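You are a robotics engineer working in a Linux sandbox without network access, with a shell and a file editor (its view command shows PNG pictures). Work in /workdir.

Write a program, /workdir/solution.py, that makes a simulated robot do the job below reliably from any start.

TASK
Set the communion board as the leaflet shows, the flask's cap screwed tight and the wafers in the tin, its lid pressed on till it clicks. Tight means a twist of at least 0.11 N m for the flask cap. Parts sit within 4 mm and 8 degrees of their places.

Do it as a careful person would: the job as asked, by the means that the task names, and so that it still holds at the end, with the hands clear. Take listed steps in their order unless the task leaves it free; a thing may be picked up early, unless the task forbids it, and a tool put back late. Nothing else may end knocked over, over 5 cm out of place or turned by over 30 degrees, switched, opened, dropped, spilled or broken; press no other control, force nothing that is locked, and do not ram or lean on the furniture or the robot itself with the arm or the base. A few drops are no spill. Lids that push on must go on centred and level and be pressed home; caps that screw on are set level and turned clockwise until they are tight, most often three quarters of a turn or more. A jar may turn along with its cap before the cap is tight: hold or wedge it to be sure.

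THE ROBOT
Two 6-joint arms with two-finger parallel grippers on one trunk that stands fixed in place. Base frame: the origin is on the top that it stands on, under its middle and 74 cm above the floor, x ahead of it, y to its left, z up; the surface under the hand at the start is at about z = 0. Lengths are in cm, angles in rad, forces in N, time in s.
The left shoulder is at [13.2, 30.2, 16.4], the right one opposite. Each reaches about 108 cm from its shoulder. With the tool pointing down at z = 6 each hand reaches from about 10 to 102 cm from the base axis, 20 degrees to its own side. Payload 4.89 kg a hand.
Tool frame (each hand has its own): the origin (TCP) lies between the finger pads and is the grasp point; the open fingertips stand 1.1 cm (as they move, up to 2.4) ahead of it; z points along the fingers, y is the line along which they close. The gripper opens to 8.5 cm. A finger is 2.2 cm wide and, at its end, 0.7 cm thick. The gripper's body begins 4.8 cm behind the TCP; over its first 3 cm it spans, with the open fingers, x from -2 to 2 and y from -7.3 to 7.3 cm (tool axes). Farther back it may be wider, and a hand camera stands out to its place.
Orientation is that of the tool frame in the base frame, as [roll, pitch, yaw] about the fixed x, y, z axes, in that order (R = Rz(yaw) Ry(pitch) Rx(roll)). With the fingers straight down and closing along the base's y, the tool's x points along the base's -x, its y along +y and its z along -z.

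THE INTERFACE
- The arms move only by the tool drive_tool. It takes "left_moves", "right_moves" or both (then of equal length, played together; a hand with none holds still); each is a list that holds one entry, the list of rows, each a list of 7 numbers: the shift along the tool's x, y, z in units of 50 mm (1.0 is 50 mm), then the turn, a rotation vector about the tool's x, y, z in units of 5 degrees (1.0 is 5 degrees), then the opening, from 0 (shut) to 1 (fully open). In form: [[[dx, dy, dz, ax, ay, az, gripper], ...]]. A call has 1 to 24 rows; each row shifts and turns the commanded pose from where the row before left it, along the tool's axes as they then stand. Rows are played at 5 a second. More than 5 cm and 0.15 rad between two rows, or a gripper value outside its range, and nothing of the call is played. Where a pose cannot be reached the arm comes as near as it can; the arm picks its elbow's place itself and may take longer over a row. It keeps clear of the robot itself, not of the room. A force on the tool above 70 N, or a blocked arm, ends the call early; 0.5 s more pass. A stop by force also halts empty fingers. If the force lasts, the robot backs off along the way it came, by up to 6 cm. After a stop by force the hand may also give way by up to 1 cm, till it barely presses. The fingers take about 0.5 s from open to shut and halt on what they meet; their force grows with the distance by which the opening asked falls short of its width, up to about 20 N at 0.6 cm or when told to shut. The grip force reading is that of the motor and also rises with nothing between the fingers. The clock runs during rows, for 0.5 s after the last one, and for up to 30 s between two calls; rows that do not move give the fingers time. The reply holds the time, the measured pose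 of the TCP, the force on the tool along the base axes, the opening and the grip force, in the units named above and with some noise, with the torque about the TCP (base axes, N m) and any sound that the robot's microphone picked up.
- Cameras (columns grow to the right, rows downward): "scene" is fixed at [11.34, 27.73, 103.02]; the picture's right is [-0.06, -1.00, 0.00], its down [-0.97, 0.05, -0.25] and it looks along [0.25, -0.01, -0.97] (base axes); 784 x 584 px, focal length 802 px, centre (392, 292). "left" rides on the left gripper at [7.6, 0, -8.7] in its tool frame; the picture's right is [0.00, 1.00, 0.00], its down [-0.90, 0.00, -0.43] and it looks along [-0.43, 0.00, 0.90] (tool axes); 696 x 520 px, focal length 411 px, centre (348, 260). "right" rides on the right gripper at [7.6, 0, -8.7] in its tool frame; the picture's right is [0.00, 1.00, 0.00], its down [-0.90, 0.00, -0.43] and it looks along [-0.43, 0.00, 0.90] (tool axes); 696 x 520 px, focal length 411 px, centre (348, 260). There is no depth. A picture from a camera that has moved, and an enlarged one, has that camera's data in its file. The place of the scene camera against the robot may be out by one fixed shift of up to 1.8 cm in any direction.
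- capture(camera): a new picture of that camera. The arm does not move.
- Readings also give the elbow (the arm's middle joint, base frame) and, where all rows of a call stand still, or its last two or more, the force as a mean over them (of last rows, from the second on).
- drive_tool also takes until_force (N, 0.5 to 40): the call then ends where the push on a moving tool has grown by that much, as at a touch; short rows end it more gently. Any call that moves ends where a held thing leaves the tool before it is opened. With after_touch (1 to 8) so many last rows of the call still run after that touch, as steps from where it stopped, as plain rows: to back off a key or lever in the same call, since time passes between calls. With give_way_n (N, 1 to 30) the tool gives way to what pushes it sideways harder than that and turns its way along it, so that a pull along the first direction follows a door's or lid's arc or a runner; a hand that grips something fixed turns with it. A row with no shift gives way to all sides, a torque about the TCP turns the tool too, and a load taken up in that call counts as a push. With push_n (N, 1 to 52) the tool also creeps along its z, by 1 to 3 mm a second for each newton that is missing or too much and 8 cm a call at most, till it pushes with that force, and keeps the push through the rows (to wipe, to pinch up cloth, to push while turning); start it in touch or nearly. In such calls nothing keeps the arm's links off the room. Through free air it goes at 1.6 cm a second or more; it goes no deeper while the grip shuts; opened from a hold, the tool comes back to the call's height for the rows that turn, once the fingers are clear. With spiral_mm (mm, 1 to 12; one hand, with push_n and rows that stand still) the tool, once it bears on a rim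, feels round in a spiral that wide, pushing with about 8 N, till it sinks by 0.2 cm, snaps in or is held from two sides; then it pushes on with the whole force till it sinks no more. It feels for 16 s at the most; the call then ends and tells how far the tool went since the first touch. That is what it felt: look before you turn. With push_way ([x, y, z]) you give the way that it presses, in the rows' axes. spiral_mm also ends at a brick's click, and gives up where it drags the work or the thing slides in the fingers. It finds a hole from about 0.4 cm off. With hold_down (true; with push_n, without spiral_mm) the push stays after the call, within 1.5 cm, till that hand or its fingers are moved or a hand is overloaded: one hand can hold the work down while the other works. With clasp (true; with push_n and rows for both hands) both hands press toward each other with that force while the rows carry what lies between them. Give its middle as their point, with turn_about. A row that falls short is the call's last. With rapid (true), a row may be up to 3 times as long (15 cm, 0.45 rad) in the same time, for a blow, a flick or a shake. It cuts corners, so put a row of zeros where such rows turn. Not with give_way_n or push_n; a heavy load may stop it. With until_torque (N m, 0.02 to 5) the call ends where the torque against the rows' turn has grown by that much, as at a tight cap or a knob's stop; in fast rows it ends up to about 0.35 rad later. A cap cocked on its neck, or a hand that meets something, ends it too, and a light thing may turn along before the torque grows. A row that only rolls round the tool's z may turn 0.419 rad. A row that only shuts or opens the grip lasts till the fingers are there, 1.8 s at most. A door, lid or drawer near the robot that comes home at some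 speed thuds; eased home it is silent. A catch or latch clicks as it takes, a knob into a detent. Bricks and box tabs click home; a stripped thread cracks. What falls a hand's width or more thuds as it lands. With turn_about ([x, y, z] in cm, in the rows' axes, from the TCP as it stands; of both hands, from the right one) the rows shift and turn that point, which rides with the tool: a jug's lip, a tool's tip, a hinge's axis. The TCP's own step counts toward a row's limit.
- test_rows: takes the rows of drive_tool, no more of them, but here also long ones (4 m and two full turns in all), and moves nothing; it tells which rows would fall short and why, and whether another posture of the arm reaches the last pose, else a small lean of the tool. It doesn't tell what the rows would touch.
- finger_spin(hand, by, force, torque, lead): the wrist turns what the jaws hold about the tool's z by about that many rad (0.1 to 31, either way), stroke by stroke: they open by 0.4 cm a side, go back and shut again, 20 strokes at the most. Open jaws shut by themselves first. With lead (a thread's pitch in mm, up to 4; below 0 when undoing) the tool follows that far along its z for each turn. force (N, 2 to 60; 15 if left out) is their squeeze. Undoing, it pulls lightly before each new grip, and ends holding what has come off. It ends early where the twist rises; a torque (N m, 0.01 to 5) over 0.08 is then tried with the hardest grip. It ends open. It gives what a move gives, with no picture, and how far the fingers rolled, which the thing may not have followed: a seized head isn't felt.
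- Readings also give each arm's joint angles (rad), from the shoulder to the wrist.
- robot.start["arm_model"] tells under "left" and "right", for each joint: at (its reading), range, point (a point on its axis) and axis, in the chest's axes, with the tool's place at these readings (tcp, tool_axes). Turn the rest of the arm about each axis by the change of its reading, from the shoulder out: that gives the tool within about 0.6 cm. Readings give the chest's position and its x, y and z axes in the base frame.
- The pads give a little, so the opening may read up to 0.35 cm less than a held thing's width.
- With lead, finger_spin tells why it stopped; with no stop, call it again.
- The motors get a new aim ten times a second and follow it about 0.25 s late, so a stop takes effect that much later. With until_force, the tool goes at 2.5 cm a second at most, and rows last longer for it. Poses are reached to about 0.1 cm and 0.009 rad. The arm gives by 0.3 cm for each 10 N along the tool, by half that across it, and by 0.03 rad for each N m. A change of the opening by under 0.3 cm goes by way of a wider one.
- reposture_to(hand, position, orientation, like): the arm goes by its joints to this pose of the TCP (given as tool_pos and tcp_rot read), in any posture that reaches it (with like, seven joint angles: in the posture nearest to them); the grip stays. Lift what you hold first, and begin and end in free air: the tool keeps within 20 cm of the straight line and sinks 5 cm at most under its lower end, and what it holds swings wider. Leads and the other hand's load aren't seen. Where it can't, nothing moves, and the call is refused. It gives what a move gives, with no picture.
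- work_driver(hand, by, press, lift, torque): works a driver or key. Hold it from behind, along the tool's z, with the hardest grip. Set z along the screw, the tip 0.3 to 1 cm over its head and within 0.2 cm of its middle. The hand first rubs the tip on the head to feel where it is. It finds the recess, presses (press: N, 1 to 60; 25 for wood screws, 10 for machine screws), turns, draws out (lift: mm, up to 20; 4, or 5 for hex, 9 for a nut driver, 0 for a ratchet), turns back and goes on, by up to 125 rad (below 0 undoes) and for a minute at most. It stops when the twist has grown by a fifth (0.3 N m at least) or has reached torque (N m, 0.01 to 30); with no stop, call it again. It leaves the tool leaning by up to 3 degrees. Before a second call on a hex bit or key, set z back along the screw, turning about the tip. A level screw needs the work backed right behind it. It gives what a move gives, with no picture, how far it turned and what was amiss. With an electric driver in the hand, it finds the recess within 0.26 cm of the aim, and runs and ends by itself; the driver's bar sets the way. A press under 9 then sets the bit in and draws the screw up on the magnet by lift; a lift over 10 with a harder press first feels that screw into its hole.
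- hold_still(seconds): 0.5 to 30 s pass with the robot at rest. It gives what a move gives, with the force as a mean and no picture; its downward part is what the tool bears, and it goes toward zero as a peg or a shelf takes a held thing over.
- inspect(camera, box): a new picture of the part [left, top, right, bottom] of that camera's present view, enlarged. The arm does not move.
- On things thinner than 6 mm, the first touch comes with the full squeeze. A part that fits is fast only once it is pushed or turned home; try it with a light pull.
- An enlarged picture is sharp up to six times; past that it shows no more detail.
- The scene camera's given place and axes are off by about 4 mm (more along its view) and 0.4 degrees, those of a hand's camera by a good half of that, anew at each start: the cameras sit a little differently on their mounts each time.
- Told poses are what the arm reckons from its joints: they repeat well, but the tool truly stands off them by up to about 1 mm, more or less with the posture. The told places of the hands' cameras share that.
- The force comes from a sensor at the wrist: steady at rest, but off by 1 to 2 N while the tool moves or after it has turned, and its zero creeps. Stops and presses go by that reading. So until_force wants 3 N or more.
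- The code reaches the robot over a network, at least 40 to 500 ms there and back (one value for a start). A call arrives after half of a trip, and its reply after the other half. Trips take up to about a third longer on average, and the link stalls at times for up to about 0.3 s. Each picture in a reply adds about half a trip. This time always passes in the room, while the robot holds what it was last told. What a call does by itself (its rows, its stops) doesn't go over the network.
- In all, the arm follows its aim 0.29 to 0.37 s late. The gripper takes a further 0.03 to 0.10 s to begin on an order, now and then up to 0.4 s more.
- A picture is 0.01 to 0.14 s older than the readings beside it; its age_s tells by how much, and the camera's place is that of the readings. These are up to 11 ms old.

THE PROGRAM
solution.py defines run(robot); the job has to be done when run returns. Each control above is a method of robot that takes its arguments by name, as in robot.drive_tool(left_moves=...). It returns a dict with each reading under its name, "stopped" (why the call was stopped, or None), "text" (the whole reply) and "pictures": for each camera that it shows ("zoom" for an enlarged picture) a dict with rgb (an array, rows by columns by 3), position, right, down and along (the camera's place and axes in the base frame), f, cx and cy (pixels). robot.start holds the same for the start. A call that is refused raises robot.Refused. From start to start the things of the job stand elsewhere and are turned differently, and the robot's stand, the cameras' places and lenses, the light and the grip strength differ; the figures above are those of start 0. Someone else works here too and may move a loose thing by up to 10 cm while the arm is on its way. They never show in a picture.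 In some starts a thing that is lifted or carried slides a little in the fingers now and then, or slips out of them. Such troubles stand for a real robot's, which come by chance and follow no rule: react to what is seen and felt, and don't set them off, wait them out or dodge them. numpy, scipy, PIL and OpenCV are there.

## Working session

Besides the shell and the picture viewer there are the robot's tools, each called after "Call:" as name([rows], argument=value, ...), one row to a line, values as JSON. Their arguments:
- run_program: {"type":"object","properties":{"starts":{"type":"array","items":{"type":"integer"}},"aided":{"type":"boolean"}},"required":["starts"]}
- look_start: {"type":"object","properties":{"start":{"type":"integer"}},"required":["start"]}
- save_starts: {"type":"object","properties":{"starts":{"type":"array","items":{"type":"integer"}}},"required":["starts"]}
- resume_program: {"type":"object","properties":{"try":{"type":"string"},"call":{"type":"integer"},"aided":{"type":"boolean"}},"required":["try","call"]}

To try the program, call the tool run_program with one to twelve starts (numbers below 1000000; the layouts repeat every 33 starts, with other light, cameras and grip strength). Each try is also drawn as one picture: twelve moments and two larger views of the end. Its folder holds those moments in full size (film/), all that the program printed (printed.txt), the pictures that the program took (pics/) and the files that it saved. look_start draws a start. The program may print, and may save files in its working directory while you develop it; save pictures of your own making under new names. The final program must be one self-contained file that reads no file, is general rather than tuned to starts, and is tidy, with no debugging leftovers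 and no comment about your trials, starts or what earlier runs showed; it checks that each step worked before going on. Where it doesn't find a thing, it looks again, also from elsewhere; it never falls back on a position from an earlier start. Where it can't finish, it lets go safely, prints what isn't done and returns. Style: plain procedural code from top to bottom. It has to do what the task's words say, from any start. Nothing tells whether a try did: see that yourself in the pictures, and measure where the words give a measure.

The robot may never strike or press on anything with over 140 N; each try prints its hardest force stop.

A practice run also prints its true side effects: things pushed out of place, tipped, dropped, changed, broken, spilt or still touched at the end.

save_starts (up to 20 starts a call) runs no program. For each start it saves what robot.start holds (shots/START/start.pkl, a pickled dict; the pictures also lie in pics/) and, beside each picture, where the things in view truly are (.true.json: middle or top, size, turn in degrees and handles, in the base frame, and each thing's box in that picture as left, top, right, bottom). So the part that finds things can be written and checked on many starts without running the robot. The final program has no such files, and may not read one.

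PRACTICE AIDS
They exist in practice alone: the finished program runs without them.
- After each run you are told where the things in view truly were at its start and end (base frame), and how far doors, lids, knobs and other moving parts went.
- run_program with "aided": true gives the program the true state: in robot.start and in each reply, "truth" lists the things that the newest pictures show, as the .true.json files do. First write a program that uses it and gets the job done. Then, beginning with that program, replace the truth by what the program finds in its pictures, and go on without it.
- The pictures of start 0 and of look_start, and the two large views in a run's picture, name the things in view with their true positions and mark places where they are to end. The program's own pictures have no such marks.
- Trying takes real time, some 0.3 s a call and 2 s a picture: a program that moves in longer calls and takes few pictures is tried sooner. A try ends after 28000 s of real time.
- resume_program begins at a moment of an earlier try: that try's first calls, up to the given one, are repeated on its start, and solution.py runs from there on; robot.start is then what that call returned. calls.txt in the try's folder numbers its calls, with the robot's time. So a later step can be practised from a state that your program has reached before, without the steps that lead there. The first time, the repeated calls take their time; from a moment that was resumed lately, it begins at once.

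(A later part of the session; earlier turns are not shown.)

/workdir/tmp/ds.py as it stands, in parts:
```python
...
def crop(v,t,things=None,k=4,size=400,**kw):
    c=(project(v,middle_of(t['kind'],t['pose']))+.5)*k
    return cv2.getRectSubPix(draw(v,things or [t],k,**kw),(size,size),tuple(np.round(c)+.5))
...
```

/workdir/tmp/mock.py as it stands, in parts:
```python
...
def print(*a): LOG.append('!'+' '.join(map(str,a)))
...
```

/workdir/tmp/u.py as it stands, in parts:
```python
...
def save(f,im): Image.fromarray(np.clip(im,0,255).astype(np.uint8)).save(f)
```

Call:
run_program(starts=[2079,2082,2084,2085,2086,2088,2090,2091,2092,2094,2095,2096])

```text
start 2079: the program ran to its end; ended at 728 s after 440 calls; force stops 0; side effects: none; picture: runs/049_start2079/film.png
truly, at the start (base frame, cm): communion board middle [30.6, 14.3, 1.2], turned -90.0 degrees; communion cup middle [40.6, 32.3, 1.9], turned 28.0 degrees; communion cup middle [43.1, 15.0, 1.9], turned 11.0 degrees; communion cup middle [43.1, 25.2, 1.9], turned 177.0 degrees; communion cup middle [48.5, 9.3, 1.9], turned -108.0 degrees; juice flask middle [18.3, 16.6, 3.9], turned 123.0 degrees; bread tin middle [10.0, 24.3, 1.5], turned 25.0 degrees; wafer pack middle [48.6, 23.7, 1.7], turned 170.0 degrees; footed plate middle [39.6, 53.4, 1.7], turned 134.0 degrees; brass cross middle [42.5, 45.8, 5.3], turned 171.0 degrees; flask cap middle [40.4, 39.2, 0.8], turned -156.0 degrees; tin lid middle [30.7, 36.4, 0.9], turned 15.0 degrees; ink cartridge middle [41.5, -7.2, 5.0], turned -90.0 degrees; ink cartridge middle [41.5, -12.8, 5.0], turned -90.0 degrees; cartridge block middle [41.5, -10.0, 1.4], turned -90.0 degrees; filling stand middle [29.0, -9.0,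 1.9], turned -90.0 degrees
truly, at the end (base frame, cm): communion board middle [30.6, 14.3, 1.2], turned -90.0 degrees; communion cup middle [26.4, 22.6, 2.7], turned 32.0 degrees; communion cup middle [26.3, 17.1, 2.7], turned -45.0 degrees; communion cup middle [26.5, 11.5, 2.7], turned 9.0 degrees; communion cup middle [26.5, 5.9, 2.7], turned -165.0 degrees; juice flask middle [33.6, 23.6, 4.7], turned -37.0 degrees; bread tin middle [33.7, 5.6, 2.3], turned -112.0 degrees; footed plate middle [33.6, 12.7, 2.5], turned 47.0 degrees; brass cross middle [33.6, 18.5, 6.1], turned -90.0 degrees; flask cap middle [33.6, 23.6, 8.2], turned -89.0 degrees; tin lid middle [33.7, 5.6, 4.2], turned -2.0 degrees
Setback: the plate did not show where last seen.
The board is set.

start 2082: the program ran to its end; ended at 756 s after 467 calls; force stops 0; side effects: none; picture: runs/049_start2082/film.png
truly, at the start (base frame, cm): communion board middle [22.1, 14.9, 1.2], turned 83.0 degrees; communion cup middle [34.1, 6.8, 1.9], turned -155.0 degrees; communion cup middle [4.4, 24.2, 1.9], turned 70.0 degrees; communion cup middle [39.6, 30.9, 1.9], turned 65.0 degrees; communion cup middle [44.7, 9.4, 1.9], turned -49.0 degrees; juice flask middle [17.8, 40.6, 3.9], turned 0.0 degrees; bread tin middle [26.9, 35.9, 1.5], turned -121.0 degrees; wafer pack middle [32.8, 44.0, 1.7], turned 7.0 degrees; footed plate middle [51.8, 52.7, 1.7], turned 94.0 degrees; brass cross middle [45.3, 18.0, 5.3], turned 159.0 degrees; flask cap middle [42.8, 41.7, 0.8], turned -135.0 degrees; tin lid middle [26.2, 50.4, 0.9], turned 0.0 degrees; marker leaflet middle [62.1, -18.1, 13.3], turned -90.0 degrees; oak plinth middle [21.5, 69.0, 2.2], turned -90.0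 degrees; ledge bar middle [7.5, 69.0, 0.7], turned -88.0 degrees; notched side middle [24.1, 88.0, 7.6], turned -90.0 degrees
truly, at the end (base frame, cm): communion board middle [22.1, 14.9, 1.2], turned 83.0 degrees; communion cup middle [25.9, 11.6, 2.7], turned -161.0 degrees; communion cup middle [27.3, 22.7, 2.7], turned 3.0 degrees; communion cup middle [25.2, 6.1, 2.7], turned 55.0 degrees; communion cup middle [26.6, 17.1, 2.7], turned 33.0 degrees; juice flask middle [18.1, 6.1, 4.7], turned -138.0 degrees; bread tin middle [20.3, 23.9, 2.3], turned -157.0 degrees; footed plate middle [19.4, 16.8, 2.5], turned 27.0 degrees; brass cross middle [18.6, 11.0, 6.1], turned 83.0 degrees; flask cap middle [18.1, 6.1, 8.2], turned 56.0 degrees; tin lid middle [20.3, 23.9, 4.1], turned 84.0 degrees
The board is set.

start 2084: the program ran to its end; ended at 839 s after 455 calls; force stops 0; side effects: none; picture: runs/049_start2084/film.png
truly, at the start (base frame, cm): communion board middle [28.8, 14.3, 1.2], turned -88.0 degrees; communion cup middle [45.9, 28.8, 1.9], turned -22.0 degrees; communion cup middle [39.6, 24.1, 1.9], turned -159.0 degrees; communion cup middle [42.2, 18.6, 1.9], turned -81.0 degrees; communion cup middle [44.6, 5.1, 1.9], turned 171.0 degrees; juice flask middle [14.5, 23.1, 3.9], turned -3.0 degrees; bread tin middle [31.5, 49.8, 1.5], turned 0.0 degrees; wafer pack middle [34.9, 42.9, 1.7], turned 172.0 degrees; footed plate middle [42.5, 52.6, 1.7], turned -28.0 degrees; brass cross middle [31.9, 36.3, 5.3], turned 117.0 degrees; flask cap middle [25.7, 35.3, 0.8], turned -150.0 degrees; tin lid middle [17.5, 34.1, 0.9], turned 4.0 degrees; ink cartridge middle [41.5, -7.2, 5.0], turned -90.0 degrees;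 bible stand leaflet middle [45.4, 81.0, 13.3], turned -90.0 degrees; notched side middle [24.1, 88.0, 7.6], turned -90.0 degrees; ink cartridge middle [41.5, -12.8, 5.0], turned -90.0 degrees
truly, at the end (base frame, cm): communion board middle [28.8, 14.3, 1.2], turned -88.0 degrees; communion cup middle [24.9, 5.8, 2.7], turned -111.0 degrees; communion cup middle [24.5, 17.1, 2.7], turned -142.0 degrees; communion cup middle [24.3, 22.6, 2.7], turned -165.0 degrees; communion cup middle [24.7, 11.4, 2.7], turned -170.0 degrees; juice flask middle [31.5, 23.7, 4.7], turned -65.0 degrees; bread tin middle [32.1, 5.7, 2.3], turned -178.0 degrees; footed plate middle [31.8, 12.9, 2.5], turned -55.0 degrees; brass cross middle [31.6, 18.6, 6.1], turned 92.0 degrees; flask cap middle [31.5, 23.7, 8.2], turned 90.0 degrees; tin lid middle [32.1, 5.7, 4.1], turned 155.0 degrees
The board is set.

start 2085: the program ran to its end; ended at 637 s after 414 calls; force stops 0; side effects: none; picture: runs/049_start2085/film.png
truly, at the start (base frame, cm): communion board middle [30.0, 19.5, 1.2], turned -90.0 degrees; communion cup middle [22.1, 36.0, 1.9], turned 78.0 degrees; communion cup middle [37.3, 37.9, 1.9], turned 58.0 degrees; communion cup middle [41.9, 5.7, 1.9], turned 109.0 degrees; communion cup middle [43.7, 11.5, 1.9], turned 40.0 degrees; juice flask middle [43.9, 18.3, 3.9], turned 74.0 degrees; bread tin middle [29.1, 40.7, 1.5], turned 44.0 degrees; wafer pack middle [35.2, 48.3, 1.7], turned 66.0 degrees; footed plate middle [43.7, 48.2, 1.7], turned -82.0 degrees; brass cross middle [48.2, 29.3, 5.3], turned 88.0 degrees; flask cap middle [16.4, 18.3, 0.8], turned 7.0 degrees; tin lid middle [42.0, 27.7, 0.9], turned -126.0 degrees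; ink cartridge middle [41.5, -2.2, 5.0], turned -90.0 degrees; ink cartridge middle [41.5, -7.8, 5.0], turned -90.0 degrees; cartridge block middle [41.5, -5.0, 1.4], turned -90.0 degrees; marker leaflet middle [61.9, -13.0, 13.3], turned -90.0 degrees
truly, at the end (base frame, cm): communion board middle [30.0, 19.5, 1.2], turned -90.0 degrees; communion cup middle [25.9, 11.1, 2.7], turned 93.0 degrees; communion cup middle [25.9, 28.0, 2.7], turned -32.0 degrees; communion cup middle [25.8, 16.7, 2.7], turned 93.0 degrees; communion cup middle [25.8, 22.4, 2.7], turned 41.0 degrees; juice flask middle [33.0, 28.8, 4.7], turned -12.0 degrees; bread tin middle [33.0, 10.7, 2.3], turned 13.0 degrees; footed plate middle [33.1, 17.9, 2.5], turned -128.0 degrees; brass cross middle [33.0, 23.7, 6.1], turned 90.0 degrees; flask cap middle [33.0, 28.8, 8.2], turned -178.0 degrees; tin lid middle [33.0, 10.7, 4.1], turned -170.0 degrees
The board is set.

start 2086: the program ran to its end; ended at 826 s after 469 calls; force stops 0; side effects: none; picture: runs/049_start2086/film.png
truly, at the start (base frame, cm): communion board middle [25.5, 18.7, 1.2], turned -91.0 degrees; communion cup middle [36.8, 15.5, 1.9], turned -164.0 degrees; communion cup middle [36.7, 27.2, 1.9], turned 179.0 degrees; communion cup middle [37.8, 6.1, 1.9], turned -147.0 degrees; communion cup middle [42.9, 15.7, 1.9], turned 19.0 degrees; juice flask middle [35.3, 50.0, 3.9], turned -148.0 degrees; bread tin middle [18.4, 40.3, 1.5], turned -82.0 degrees; wafer pack middle [40.5, 40.4, 1.7], turned -73.0 degrees; footed plate middle [33.8, 58.6, 1.7], turned -108.0 degrees; brass cross middle [27.7, 38.0, 5.3], turned -75.0 degrees; flask cap middle [13.4, 24.0, 0.8],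 turned -96.0 degrees; tin lid middle [26.9, 49.0, 0.9], turned 44.0 degrees; ink cartridge middle [36.5, -2.2, 5.0], turned -90.0 degrees; marker leaflet middle [56.9, -13.0, 13.3], turned -90.0 degrees; ink cartridge middle [36.5, -7.8, 5.0], turned -90.0 degrees; cartridge block middle [36.5, -5.0, 1.4], turned -90.0 degrees
truly, at the end (base frame, cm): communion board middle [25.5, 18.7, 1.2], turned -91.0 degrees; communion cup middle [21.4, 27.2, 2.7], turned -151.0 degrees; communion cup middle [21.4, 21.5, 2.7], turned -123.0 degrees; communion cup middle [21.3, 15.9, 2.7], turned -133.0 degrees; communion cup middle [21.1, 10.4, 2.7], turned -39.0 degrees; juice flask middle [28.8, 27.9, 4.7], turned 134.0 degrees; bread tin middle [28.4, 9.9, 2.3], turned 22.0 degrees; footed plate middle [28.5, 17.0, 2.5], turned 101.0 degrees; brass cross middle [28.6, 22.8, 6.1], turned -91.0 degrees; flask cap middle [28.8, 27.9, 8.2], turned 64.0 degrees; tin lid middle [28.4, 9.9, 4.2], turned 28.0 degrees
The board is set.

start 2088: the program ran to its end; ended at 740 s after 425 calls; force stops 0; side effects: none; picture: runs/049_start2088/film.png
truly, at the start (base frame, cm): communion board middle [21.9, 13.9, 1.2], turned 17.0 degrees; communion cup middle [37.2, 38.1, 1.9], turned 72.0 degrees; communion cup middle [45.5, 15.7, 1.9], turned 156.0 degrees; communion cup middle [42.4, 2.2, 1.9], turned 56.0 degrees; communion cup middle [29.9, 28.2, 1.9], turned -179.0 degrees; juice flask middle [44.8, 28.6, 3.9], turned -12.0 degrees; bread tin middle [29.4, 51.0, 1.5], turned -33.0 degrees; wafer pack middle [36.8, 30.5, 1.7], turned -32.0 degrees; footed plate middle [29.6, 38.8, 1.7], turned -159.0 degrees; brass cross middle [42.3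, 9.0, 5.3], turned -112.0 degrees; flask cap middle [44.6, 49.7, 0.8], turned 164.0 degrees; tin lid middle [18.0, 30.3, 0.9], turned 152.0 degrees; bible stand leaflet middle [45.4, 81.0, 13.3], turned -90.0 degrees; notched side middle [24.1, 88.0, 7.6], turned -90.0 degrees; ink cartridge middle [41.5, -7.2, 5.0], turned -90.0 degrees; notched side middle [24.1, 94.0, 7.6], turned -90.0 degrees
truly, at the end (base frame, cm): communion board middle [21.9, 13.9, 1.2], turned 17.0 degrees; communion cup middle [15.2, 7.5, 2.7], turned 28.0 degrees; communion cup middle [25.9, 10.7, 2.7], turned 174.0 degrees; communion cup middle [31.1, 12.4, 2.7], turned 88.0 degrees; communion cup middle [20.6, 9.1, 2.7], turned -141.0 degrees; juice flask middle [12.3, 14.0, 4.7], turned -5.0 degrees; bread tin middle [29.5, 19.4, 2.3], turned 15.0 degrees; footed plate middle [22.5, 17.3, 2.5], turned -172.0 degrees; brass cross middle [17.1, 15.6, 6.1], turned 17.0 degrees; flask cap middle [12.3, 14.0, 8.2], turned -155.0 degrees; tin lid middle [29.5, 19.4, 4.2], turned 93.0 degrees
The board is set.

start 2090: the program ran to its end; ended at 959 s after 512 calls; force stops 0; side effects: none; picture: runs/049_start2090/film.png
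truly, at the start (base frame, cm): communion board middle [24.1, 8.1, 1.2], turned 175.0 degrees; communion cup middle [45.2, 9.4, 1.9], turned 75.0 degrees; communion cup middle [48.8, -7.8, 1.9], turned -26.0 degrees; communion cup middle [36.3, 23.1, 1.9], turned 6.0 degrees; communion cup middle [43.4, 2.2, 1.9], turned 47.0 degrees; juice flask middle [26.4, 39.4, 3.9], turned 78.0 degrees; bread tin middle [38.9, 36.4, 1.5], turned -8.0 degrees; wafer pack middle [30.6, 21.0, 1.7], turned -68.0 degrees; footed plate middle [19.0, 42.5, 1.7], turned 3.0 degrees; brass cross middle [34.0, 54.1, 5.3], turned 8.0 degrees; flask cap middle [26.9, 47.3, 0.8], turned 141.0 degrees; tin lid middle [43.4, 53.7, 0.9], turned -99.0 degrees; marker leaflet middle [62.0, -18.1, 13.3], turned -90.0 degrees; notched side middle [24.1, 88.0, 7.6], turned -90.0 degrees; notched side middle [24.1, 94.0, 7.6], turned -90.0 degrees; oak plinth middle [21.5, 69.0, 2.2], turned -90.0 degrees
truly, at the end (base frame, cm): communion board middle [24.1, 8.1, 1.2], turned 175.0 degrees; communion cup middle [21.6, 12.6, 2.7], turned 69.0 degrees; communion cup middle [16.2, 13.0, 2.7], turned 177.0 degrees; communion cup middle [32.8, 11.5, 2.7], turned 17.0 degrees; communion cup middle [27.2, 12.0, 2.7], turned 40.0 degrees; juice flask middle [33.1, 4.4, 4.7], turned -146.0 degrees; footed plate middle [22.3, 5.3, 2.5], turned 13.0 degrees; brass cross middle [28.0, 4.7, 6.1], turned -5.0 degrees; flask cap middle [33.1, 4.4, 8.2], turned -78.0 degrees; tin lid middle [15.1, 6.0, 4.1], turned 152.0 degrees
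The board is set.

start 2091: the program ran to its end; ended at 1201 s after 724 calls; force stops 0; side effects: none; picture: runs/049_start2091/film.png
truly, at the start (base frame, cm): communion board middle [19.5, 9.7, 1.2], turned 113.0 degrees; communion cup middle [29.6, 44.0, 1.9], turned -156.0 degrees; communion cup middle [35.9, 38.2, 1.9], turned -44.0 degrees; communion cup middle [35.9, 11.8, 1.9], turned -103.0 degrees; communion cup middle [40.7, 5.7, 1.9], turned -143.0 degrees; juice flask middle [29.1, 35.2, 3.9], turned 105.0 degrees; wafer pack middle [11.5, 31.4, 1.7], turned -39.0 degrees; footed plate middle [41.7, 46.7, 1.7], turned -159.0 degrees; brass cross middle [31.4, 27.6, 5.3], turned 136.0 degrees; flask cap middle [40.9, 18.0, 0.8], turned -144.0 degrees; tin lid middle [19.3, 31.3, 0.9], turned 173.0 degrees; marker leaflet middle [56.9, -23.0, 13.3], turned -90.0 degrees; bible stand leaflet middle [40.4, 76.0, 13.3], turned -90.0 degrees; marker cap middle [40.5, -27.0, 1.7], turned 90.0 degrees; marker cap middle [40.5, -33.0, 1.7], turned 90.0 degrees; ink cartridge middle [36.5, -17.8, 5.0], turned -90.0 degrees
truly, at the end (base frame, cm): communion board middle [19.5, 9.7, 1.2], turned 113.0 degrees; communion cup middle [20.1, 19.1, 2.7], turned 167.0 degrees; communion cup middle [24.5, 8.8, 2.7], turned -112.0 degrees; communion cup middle [26.7, 3.6, 2.7], turned -173.0 degrees; communion cup middle [22.2, 13.9, 2.7], turned -45.0 degrees; juice flask middle [20.4, 0.1, 4.7], turned -131.0 degrees; footed plate middle [16.2, 10.0, 2.5], turned 112.0 degrees; brass cross middle [18.4, 4.6, 6.1], turned -67.0 degrees; flask cap middle [20.4, 0.1, 8.2], turned 88.0 degrees; tin lid middle [13.4, 16.6, 4.1],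 turned -166.0 degrees
Setback: the cap slipped out of the fingers.
Setback: the cap showed a little off the place last seen.
Setback: the cap lies the other way up.
Setback: the upturned cap slipped out of the fingers.
Setback: the cap lies the other way up.
Setback: the left hand has no clear way to [-22.  63.  64.].
Setback: the plate slipped out of the fingers.
Setback: the plate did not show where last seen.
The board is set.

start 2092: the program ran to its end; ended at 798 s after 519 calls; force stops 0; side effects: none; picture: runs/049_start2092/film.png
truly, at the start (base frame, cm): communion board middle [20.0, 18.3, 1.2], turned 71.0 degrees; communion cup middle [35.8, 23.1, 1.9], turned -97.0 degrees; communion cup middle [41.0, 11.7, 1.9], turned 94.0 degrees; communion cup middle [44.3, 18.3, 1.9], turned 90.0 degrees; communion cup middle [46.3, 2.6, 1.9], turned -46.0 degrees; juice flask middle [16.0, 37.6, 3.9], turned -115.0 degrees; bread tin middle [35.8, 39.0, 1.5], turned -90.0 degrees; wafer pack middle [34.5, 46.7, 1.7], turned 112.0 degrees; footed plate middle [45.3, 48.2, 1.7], turned 95.0 degrees; brass cross middle [34.6, 13.5, 5.3], turned 112.0 degrees; flask cap middle [42.9, 26.6, 0.8], turned 72.0 degrees; tin lid middle [22.2, 45.7, 0.9], turned -49.0 degrees; marker leaflet middle [62.0, -18.1, 13.3], turned -90.0 degrees; notched side middle [24.1, 88.0, 7.6], turned -90.0 degrees; notched side middle [24.1, 94.0, 7.6], turned -90.0 degrees; oak plinth middle [21.5, 69.0, 2.2], turned -90.0 degrees
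truly, at the end (base frame, cm): communion board middle [20.0, 18.3, 1.2], turned 71.0 degrees; communion cup middle [21.1, 9.0, 2.7], turned -175.0 degrees; communion cup middle [24.8, 19.5, 2.7], turned -150.0 degrees; communion cup middle [23.0, 14.3, 2.7], turned 55.0 degrees; communion cup middle [26.7, 24.9, 2.7], turned -125.0 degrees; juice flask middle [14.1, 10.7, 4.7], turned -116.0 degrees; wafer pack middle [20.2, 27.7, 2.9], turned -165.0 degrees; footed plate middle [17.7, 20.8, 2.5], turned -44.0 degrees; brass cross middle [15.7, 15.3, 6.1], turned 71.0 degrees; flask cap middle [14.1, 10.7, 8.2], turned 177.0 degrees; tin lid middle [20.1, 27.6, 4.1], turned -65.0 degrees
Setback: the cap did not show where last seen.
Setback: the cap slipped out of the fingers.
Setback: the tin slipped out of the fingers.
Setback: the lid slipped out of the fingers.
The board is set.

start 2094: the program ran to its end; ended at 738 s after 471 calls; force stops 0; side effects: none; picture: runs/049_start2094/film.png
truly, at the start (base frame, cm): communion board middle [19.7, 11.0, 1.2], turned 13.0 degrees; communion cup middle [19.1, 39.5, 1.9], turned 23.0 degrees; communion cup middle [38.4, 6.5, 1.9], turned -66.0 degrees; communion cup middle [45.0, 8.1, 1.9], turned -134.0 degrees; communion cup middle [40.7, -4.2, 1.9], turned 81.0 degrees; juice flask middle [30.4, 26.2, 3.9], turned -27.0 degrees; bread tin middle [52.1, 48.3, 1.5], turned -147.0 degrees; wafer pack middle [18.8, 45.6, 1.7], turned 151.0 degrees; footed plate middle [37.9, 35.4, 1.7], turned 161.0 degrees; brass cross middle [38.3, 19.6, 5.3], turned -172.0 degrees; flask cap middle [41.7, 45.7, 0.8], turned 1.0 degrees; tin lid middle [28.9, 34.8, 0.9], turned -100.0 degrees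; communion leaflet middle [61.9, 20.5, 13.3], turned -90.0 degrees; bible stand leaflet middle [45.4, 76.0, 13.3], turned -90.0 degrees; ink cartridge middle [41.5, -12.2, 5.0], turned -90.0 degrees; ink cartridge middle [41.5, -17.8, 5.0], turned -90.0 degrees
truly, at the end (base frame, cm): communion board middle [19.7, 11.0, 1.2], turned 13.0 degrees; communion cup middle [28.8, 8.9, 2.7], turned -115.0 degrees; communion cup middle [12.5, 5.0, 2.7], turned -67.0 degrees; communion cup middle [18.0, 6.2, 2.7], turned -106.0 degrees; communion cup middle [23.3, 7.5, 2.7], turned -57.0 degrees; juice flask middle [10.1, 11.7, 4.7], turned -6.0 degrees; bread tin middle [27.5, 15.9, 2.3], turned 168.0 degrees; footed plate middle [20.6, 14.3, 2.5], turned 158.0 degrees; brass cross middle [14.9, 12.9, 6.1], turned 13.0 degrees; flask cap middle [10.1, 11.7, 8.2], turned 31.0 degrees; tin lid middle [27.5, 15.9, 4.1], turned -103.0 degrees
Setback: there is no room to turn the cap.
The board is set.

start 2095: the program ran to its end; ended at 986 s after 640 calls; force stops 0; side effects: none; picture: runs/049_start2095/film.png
truly, at the start (base frame, cm): communion board middle [16.4, 17.6, 1.2], turned -95.0 degrees; communion cup middle [33.0, 11.8, 1.9], turned 102.0 degrees; communion cup middle [45.9, 37.2, 1.9], turned -146.0 degrees; communion cup middle [41.9, 18.5, 1.9], turned 22.0 degrees; communion cup middle [32.3, 18.6, 1.9], turned 49.0 degrees; wafer pack middle [33.4, 35.6, 1.7], turned 90.0 degrees; footed plate middle [36.9, 27.1, 1.7], turned 7.0 degrees; brass cross middle [38.7, 9.0, 5.3], turned -83.0 degrees; flask cap middle [28.8, 2.4, 0.8], turned 122.0 degrees; tin lid middle [37.0, 53.3, 0.9], turned 176.0 degrees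; ink cartridge middle [41.5, -7.2, 5.0], turned -90.0 degrees; ink cartridge middle [41.5, -12.8, 5.0], turned -90.0 degrees; cartridge block middle [41.5, -10.0, 1.4], turned -90.0 degrees; filling stand middle [29.0, -9.0, 1.9], turned -90.0 degrees; bible stand leaflet middle [45.4, 81.0, 13.3], turned -90.0 degrees; communion leaflet middle [61.9, 25.5, 13.3], turned -90.0 degrees
truly, at the end (base frame, cm): communion board middle [16.4, 17.6, 1.2], turned -95.0 degrees; communion cup middle [12.4, 20.8, 2.7], turned 109.0 degrees; communion cup middle [12.0, 15.2, 2.7], turned -38.0 degrees; communion cup middle [11.4, 9.6, 2.7], turned 46.0 degrees; communion cup middle [13.0, 26.3, 2.7], turned 120.0 degrees; juice flask middle [20.3, 26.6, 4.7], turned 72.0 degrees; footed plate middle [19.2, 15.8, 2.5], turned 1.0 degrees; brass cross middle [19.7, 21.5, 6.1], turned 85.0 degrees; flask cap middle [20.3, 26.6, 8.2], turned 86.0 degrees; tin lid middle [18.6, 8.7, 4.1], turned 97.0 degrees
Setback: the cup did not show where last seen.
Setback: the cap slipped out of the fingers.
Setback: the cap lies the other way up.
Setback: the upturned cap slipped out of the fingers.
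The board is set.

start 2096: the program ran to its end; ended at 855 s after 460 calls; force stops 0; side effects: none; picture: runs/049_start2096/film.png
truly, at the start (base frame, cm): communion board middle [24.2, 17.2, 1.2], turned -105.0 degrees; communion cup middle [48.9, 22.8, 1.9], turned 12.0 degrees; communion cup middle [37.9, 16.8, 1.9], turned -89.0 degrees; communion cup middle [44.3, 3.7, 1.9], turned -4.0 degrees; communion cup middle [48.2, -6.1, 1.9], turned 123.0 degrees; juice flask middle [50.6, 50.4, 3.9], turned 178.0 degrees; bread tin middle [43.2, 45.2, 1.5], turned 155.0 degrees; wafer pack middle [44.7, 36.5, 1.7], turned -115.0 degrees; footed plate middle [42.0, 24.4, 1.7], turned 12.0 degrees; brass cross middle [43.9, 10.3, 5.3], turned 127.0 degrees; tin lid middle [32.2, 41.8, 0.9], turned -74.0 degrees; ink cartridge middle [41.5, -7.2, 5.0], turned -90.0 degrees; ink cartridge middle [41.5, -12.8, 5.0], turned -90.0 degrees; cartridge block middle [41.5, -10.0, 1.4], turned -90.0 degrees; filling stand middle [29.0, -9.0, 1.9], turned -90.0 degrees; bible stand leaflet middle [45.4, 81.0, 13.3], turned -90.0 degrees
truly, at the end (base frame, cm): communion board middle [24.2, 17.2, 1.2], turned -105.0 degrees; communion cup middle [19.4, 15.5, 2.7], turned 55.0 degrees; communion cup middle [22.4, 26.4, 2.7], turned -31.0 degrees; communion cup middle [20.9, 20.9, 2.7], turned -8.0 degrees; communion cup middle [17.9, 10.2, 2.7], turned -8.0 degrees; juice flask middle [29.5, 25.3, 4.7], turned 54.0 degrees; bread tin middle [24.8, 7.9, 2.3], turned -115.0 degrees; footed plate middle [26.7, 14.8, 2.5], turned 0.0 degrees; brass cross middle [28.2, 20.5, 6.1], turned -105.0 degrees; flask cap middle [29.5, 25.3, 8.2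], turned 90.0 degrees; tin lid middle [24.8, 7.9, 4.2], turned -90.0 degrees
The board is set.
```

```bash
cd /workdir && ls runs/049_start2091 runs/049_start2091/film | head -50; cat > tmp/meas.py <<'E'
import numpy as np,sys
PL=dict(flask=(-9.2,3),tin=(8.8,3),plate=(1.6,3),cross=(-4.2,3)); CU=[(-8.4,-4.2),(-2.8,-4.2),(2.8,-4.2),(8.4,-4.2)]
for line in sys.stdin:
    v=[float(a) for a in line.split()]
    if not v: continue
    s,bx,by,yaw=v[:4]; a=np.radians(yaw); R=np.array([[np.cos(a),-np.sin(a)],[np.sin(a),np.cos(a)]])
    P=(np.array(v[4:20]).reshape(8,2)-[bx,by])@R
    d=np.linalg.norm(P[:4,None]-CU,axis=2); e=list(d.min(1))+[np.linalg.norm(p-q) for p,q in zip(P[4:],PL.values())]
    print(int(s),'worst mm %.1f'%(10*max(e)),'cups distinct',len(set(d.argmin(1)))==4,'cross deg',(v[20]-yaw+90)%180-90)
E
python3 tmp/meas.py <<'E'
2079 30.6 14.3 -90 26.4 22.6 26.3 17.1 26.5 11.5 26.5 5.9 33.6 23.6 33.7 5.6 33.6 12.7 33.6 18.5 -90
2082 22.1 14.9 83 25.9 11.6 27.3 22.7 25.2 6.1 26.6 17.1 18.1 6.1 20.3 23.9 19.4 16.8 18.6 11.0 83
2084 28.8 14.3 -88 24.9 5.8 24.5 17.1 24.3 22.6 24.7 11.4 31.5 23.7 32.1 5.7 31.8 12.9 31.6 18.6 92
2085 30.0 19.5 -90 25.9 11.1 25.9 28.0 25.8 16.7 25.8 22.4 33.0 28.8 33.0 10.7 33.1 17.9 33.0 23.7 90
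2086 25.5 18.7 -91 21.4 27.2 21.4 21.5 21.3 15.9 21.1 10.4 28.8 27.9 28.4 9.9 28.5 17.0 28.6 22.8 -91
2088 21.9 13.9 17 15.2 7.5 25.9 10.7 31.1 12.4 20.6 9.1 12.3 14.0 29.5 19.4 22.5 17.3 17.1 15.6 17
2090 24.1 8.1 175 21.6 12.6 16.2 13.0 32.8 11.5 27.2 12.0 33.1 4.4 15.1 6.0 22.3 5.3 28.0 4.7 -5
2091 19.5 9.7 113 20.1 19.1 24.5 8.8 26.7 3.6 22.2 13.9 20.4 0.1 13.4 16.6 16.2 10.0 18.4 4.6 -67
2092 20.0 18.3 71 21.1 9.0 24.8 19.5 23.0 14.3 26.7 24.9 14.1 10.7 20.1 27.6 17.7 20.8 15.7 15.3 71
2094 19.7 11.0 13 28.8 8.9 12.5 5.0 18.0 6.2 23.3 7.5 10.1 11.7 27.5 15.9 20.6 14.3 14.9 12.9 13
2095 16.4 17.6 -95 12.4 20.8 12.0 15.2 11.4 9.6 13.0 26.3 20.3 26.6 18.6 8.7 19.2 15.8 19.7 21.5 85
2096 24.2 17.2 -105 19.4 15.5 22.4 26.4 20.9 20.9 17.9 10.2 29.5 25.3 24.8 7.9 26.7 14.8 28.2 20.5 -105
E
python3 - <<'E'
from PIL import Image
ims=[Image.open(f'/workdir/runs/049_start{s}/film.png') for s in (2090,2091,2092,2094,2095,2079)]
W=Image.new('RGB',(540*3,400*2))
for i,m in enumerate(ims): W.paste(m.crop((50,600,590,1000)),(540*(i%3),400*(i//3)))
W.save('/workdir/tmp/ends.png')
E
```

```text
runs/049_start2091:
calls.txt
film
film.png
pics
printed.txt
solution.py

runs/049_start2091/film:
00_0s.png
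01_46s.png
02_86s.png
03_142s.png
04_207s.png
05_290s.png
06_407s.png
07_558s.png
08_733s.png
09_909s.png
10_1065s.png
11_1201s.png
2079 worst mm 1.4 cups distinct True cross deg 0.0
2082 worst mm 1.5 cups distinct True cross deg 0.0
2084 worst mm 1.5 cups distinct True cross deg 0.0
2085 worst mm 1.4 cups distinct True cross deg 0.0
2086 worst mm 1.5 cups distinct True cross deg 0.0
2088 worst mm 1.5 cups distinct True cross deg 0.0
2090 worst mm 1.3 cups distinct True cross deg 0.0
2091 worst mm 1.0 cups distinct True cross deg 0.0
2092 worst mm 1.4 cups distinct True cross deg 0.0
2094 worst mm 1.6 cups distinct True cross deg 0.0
2095 worst mm 1.5 cups distinct True cross deg 0.0
2096 worst mm 1.0 cups distinct True cross deg 0.0
```

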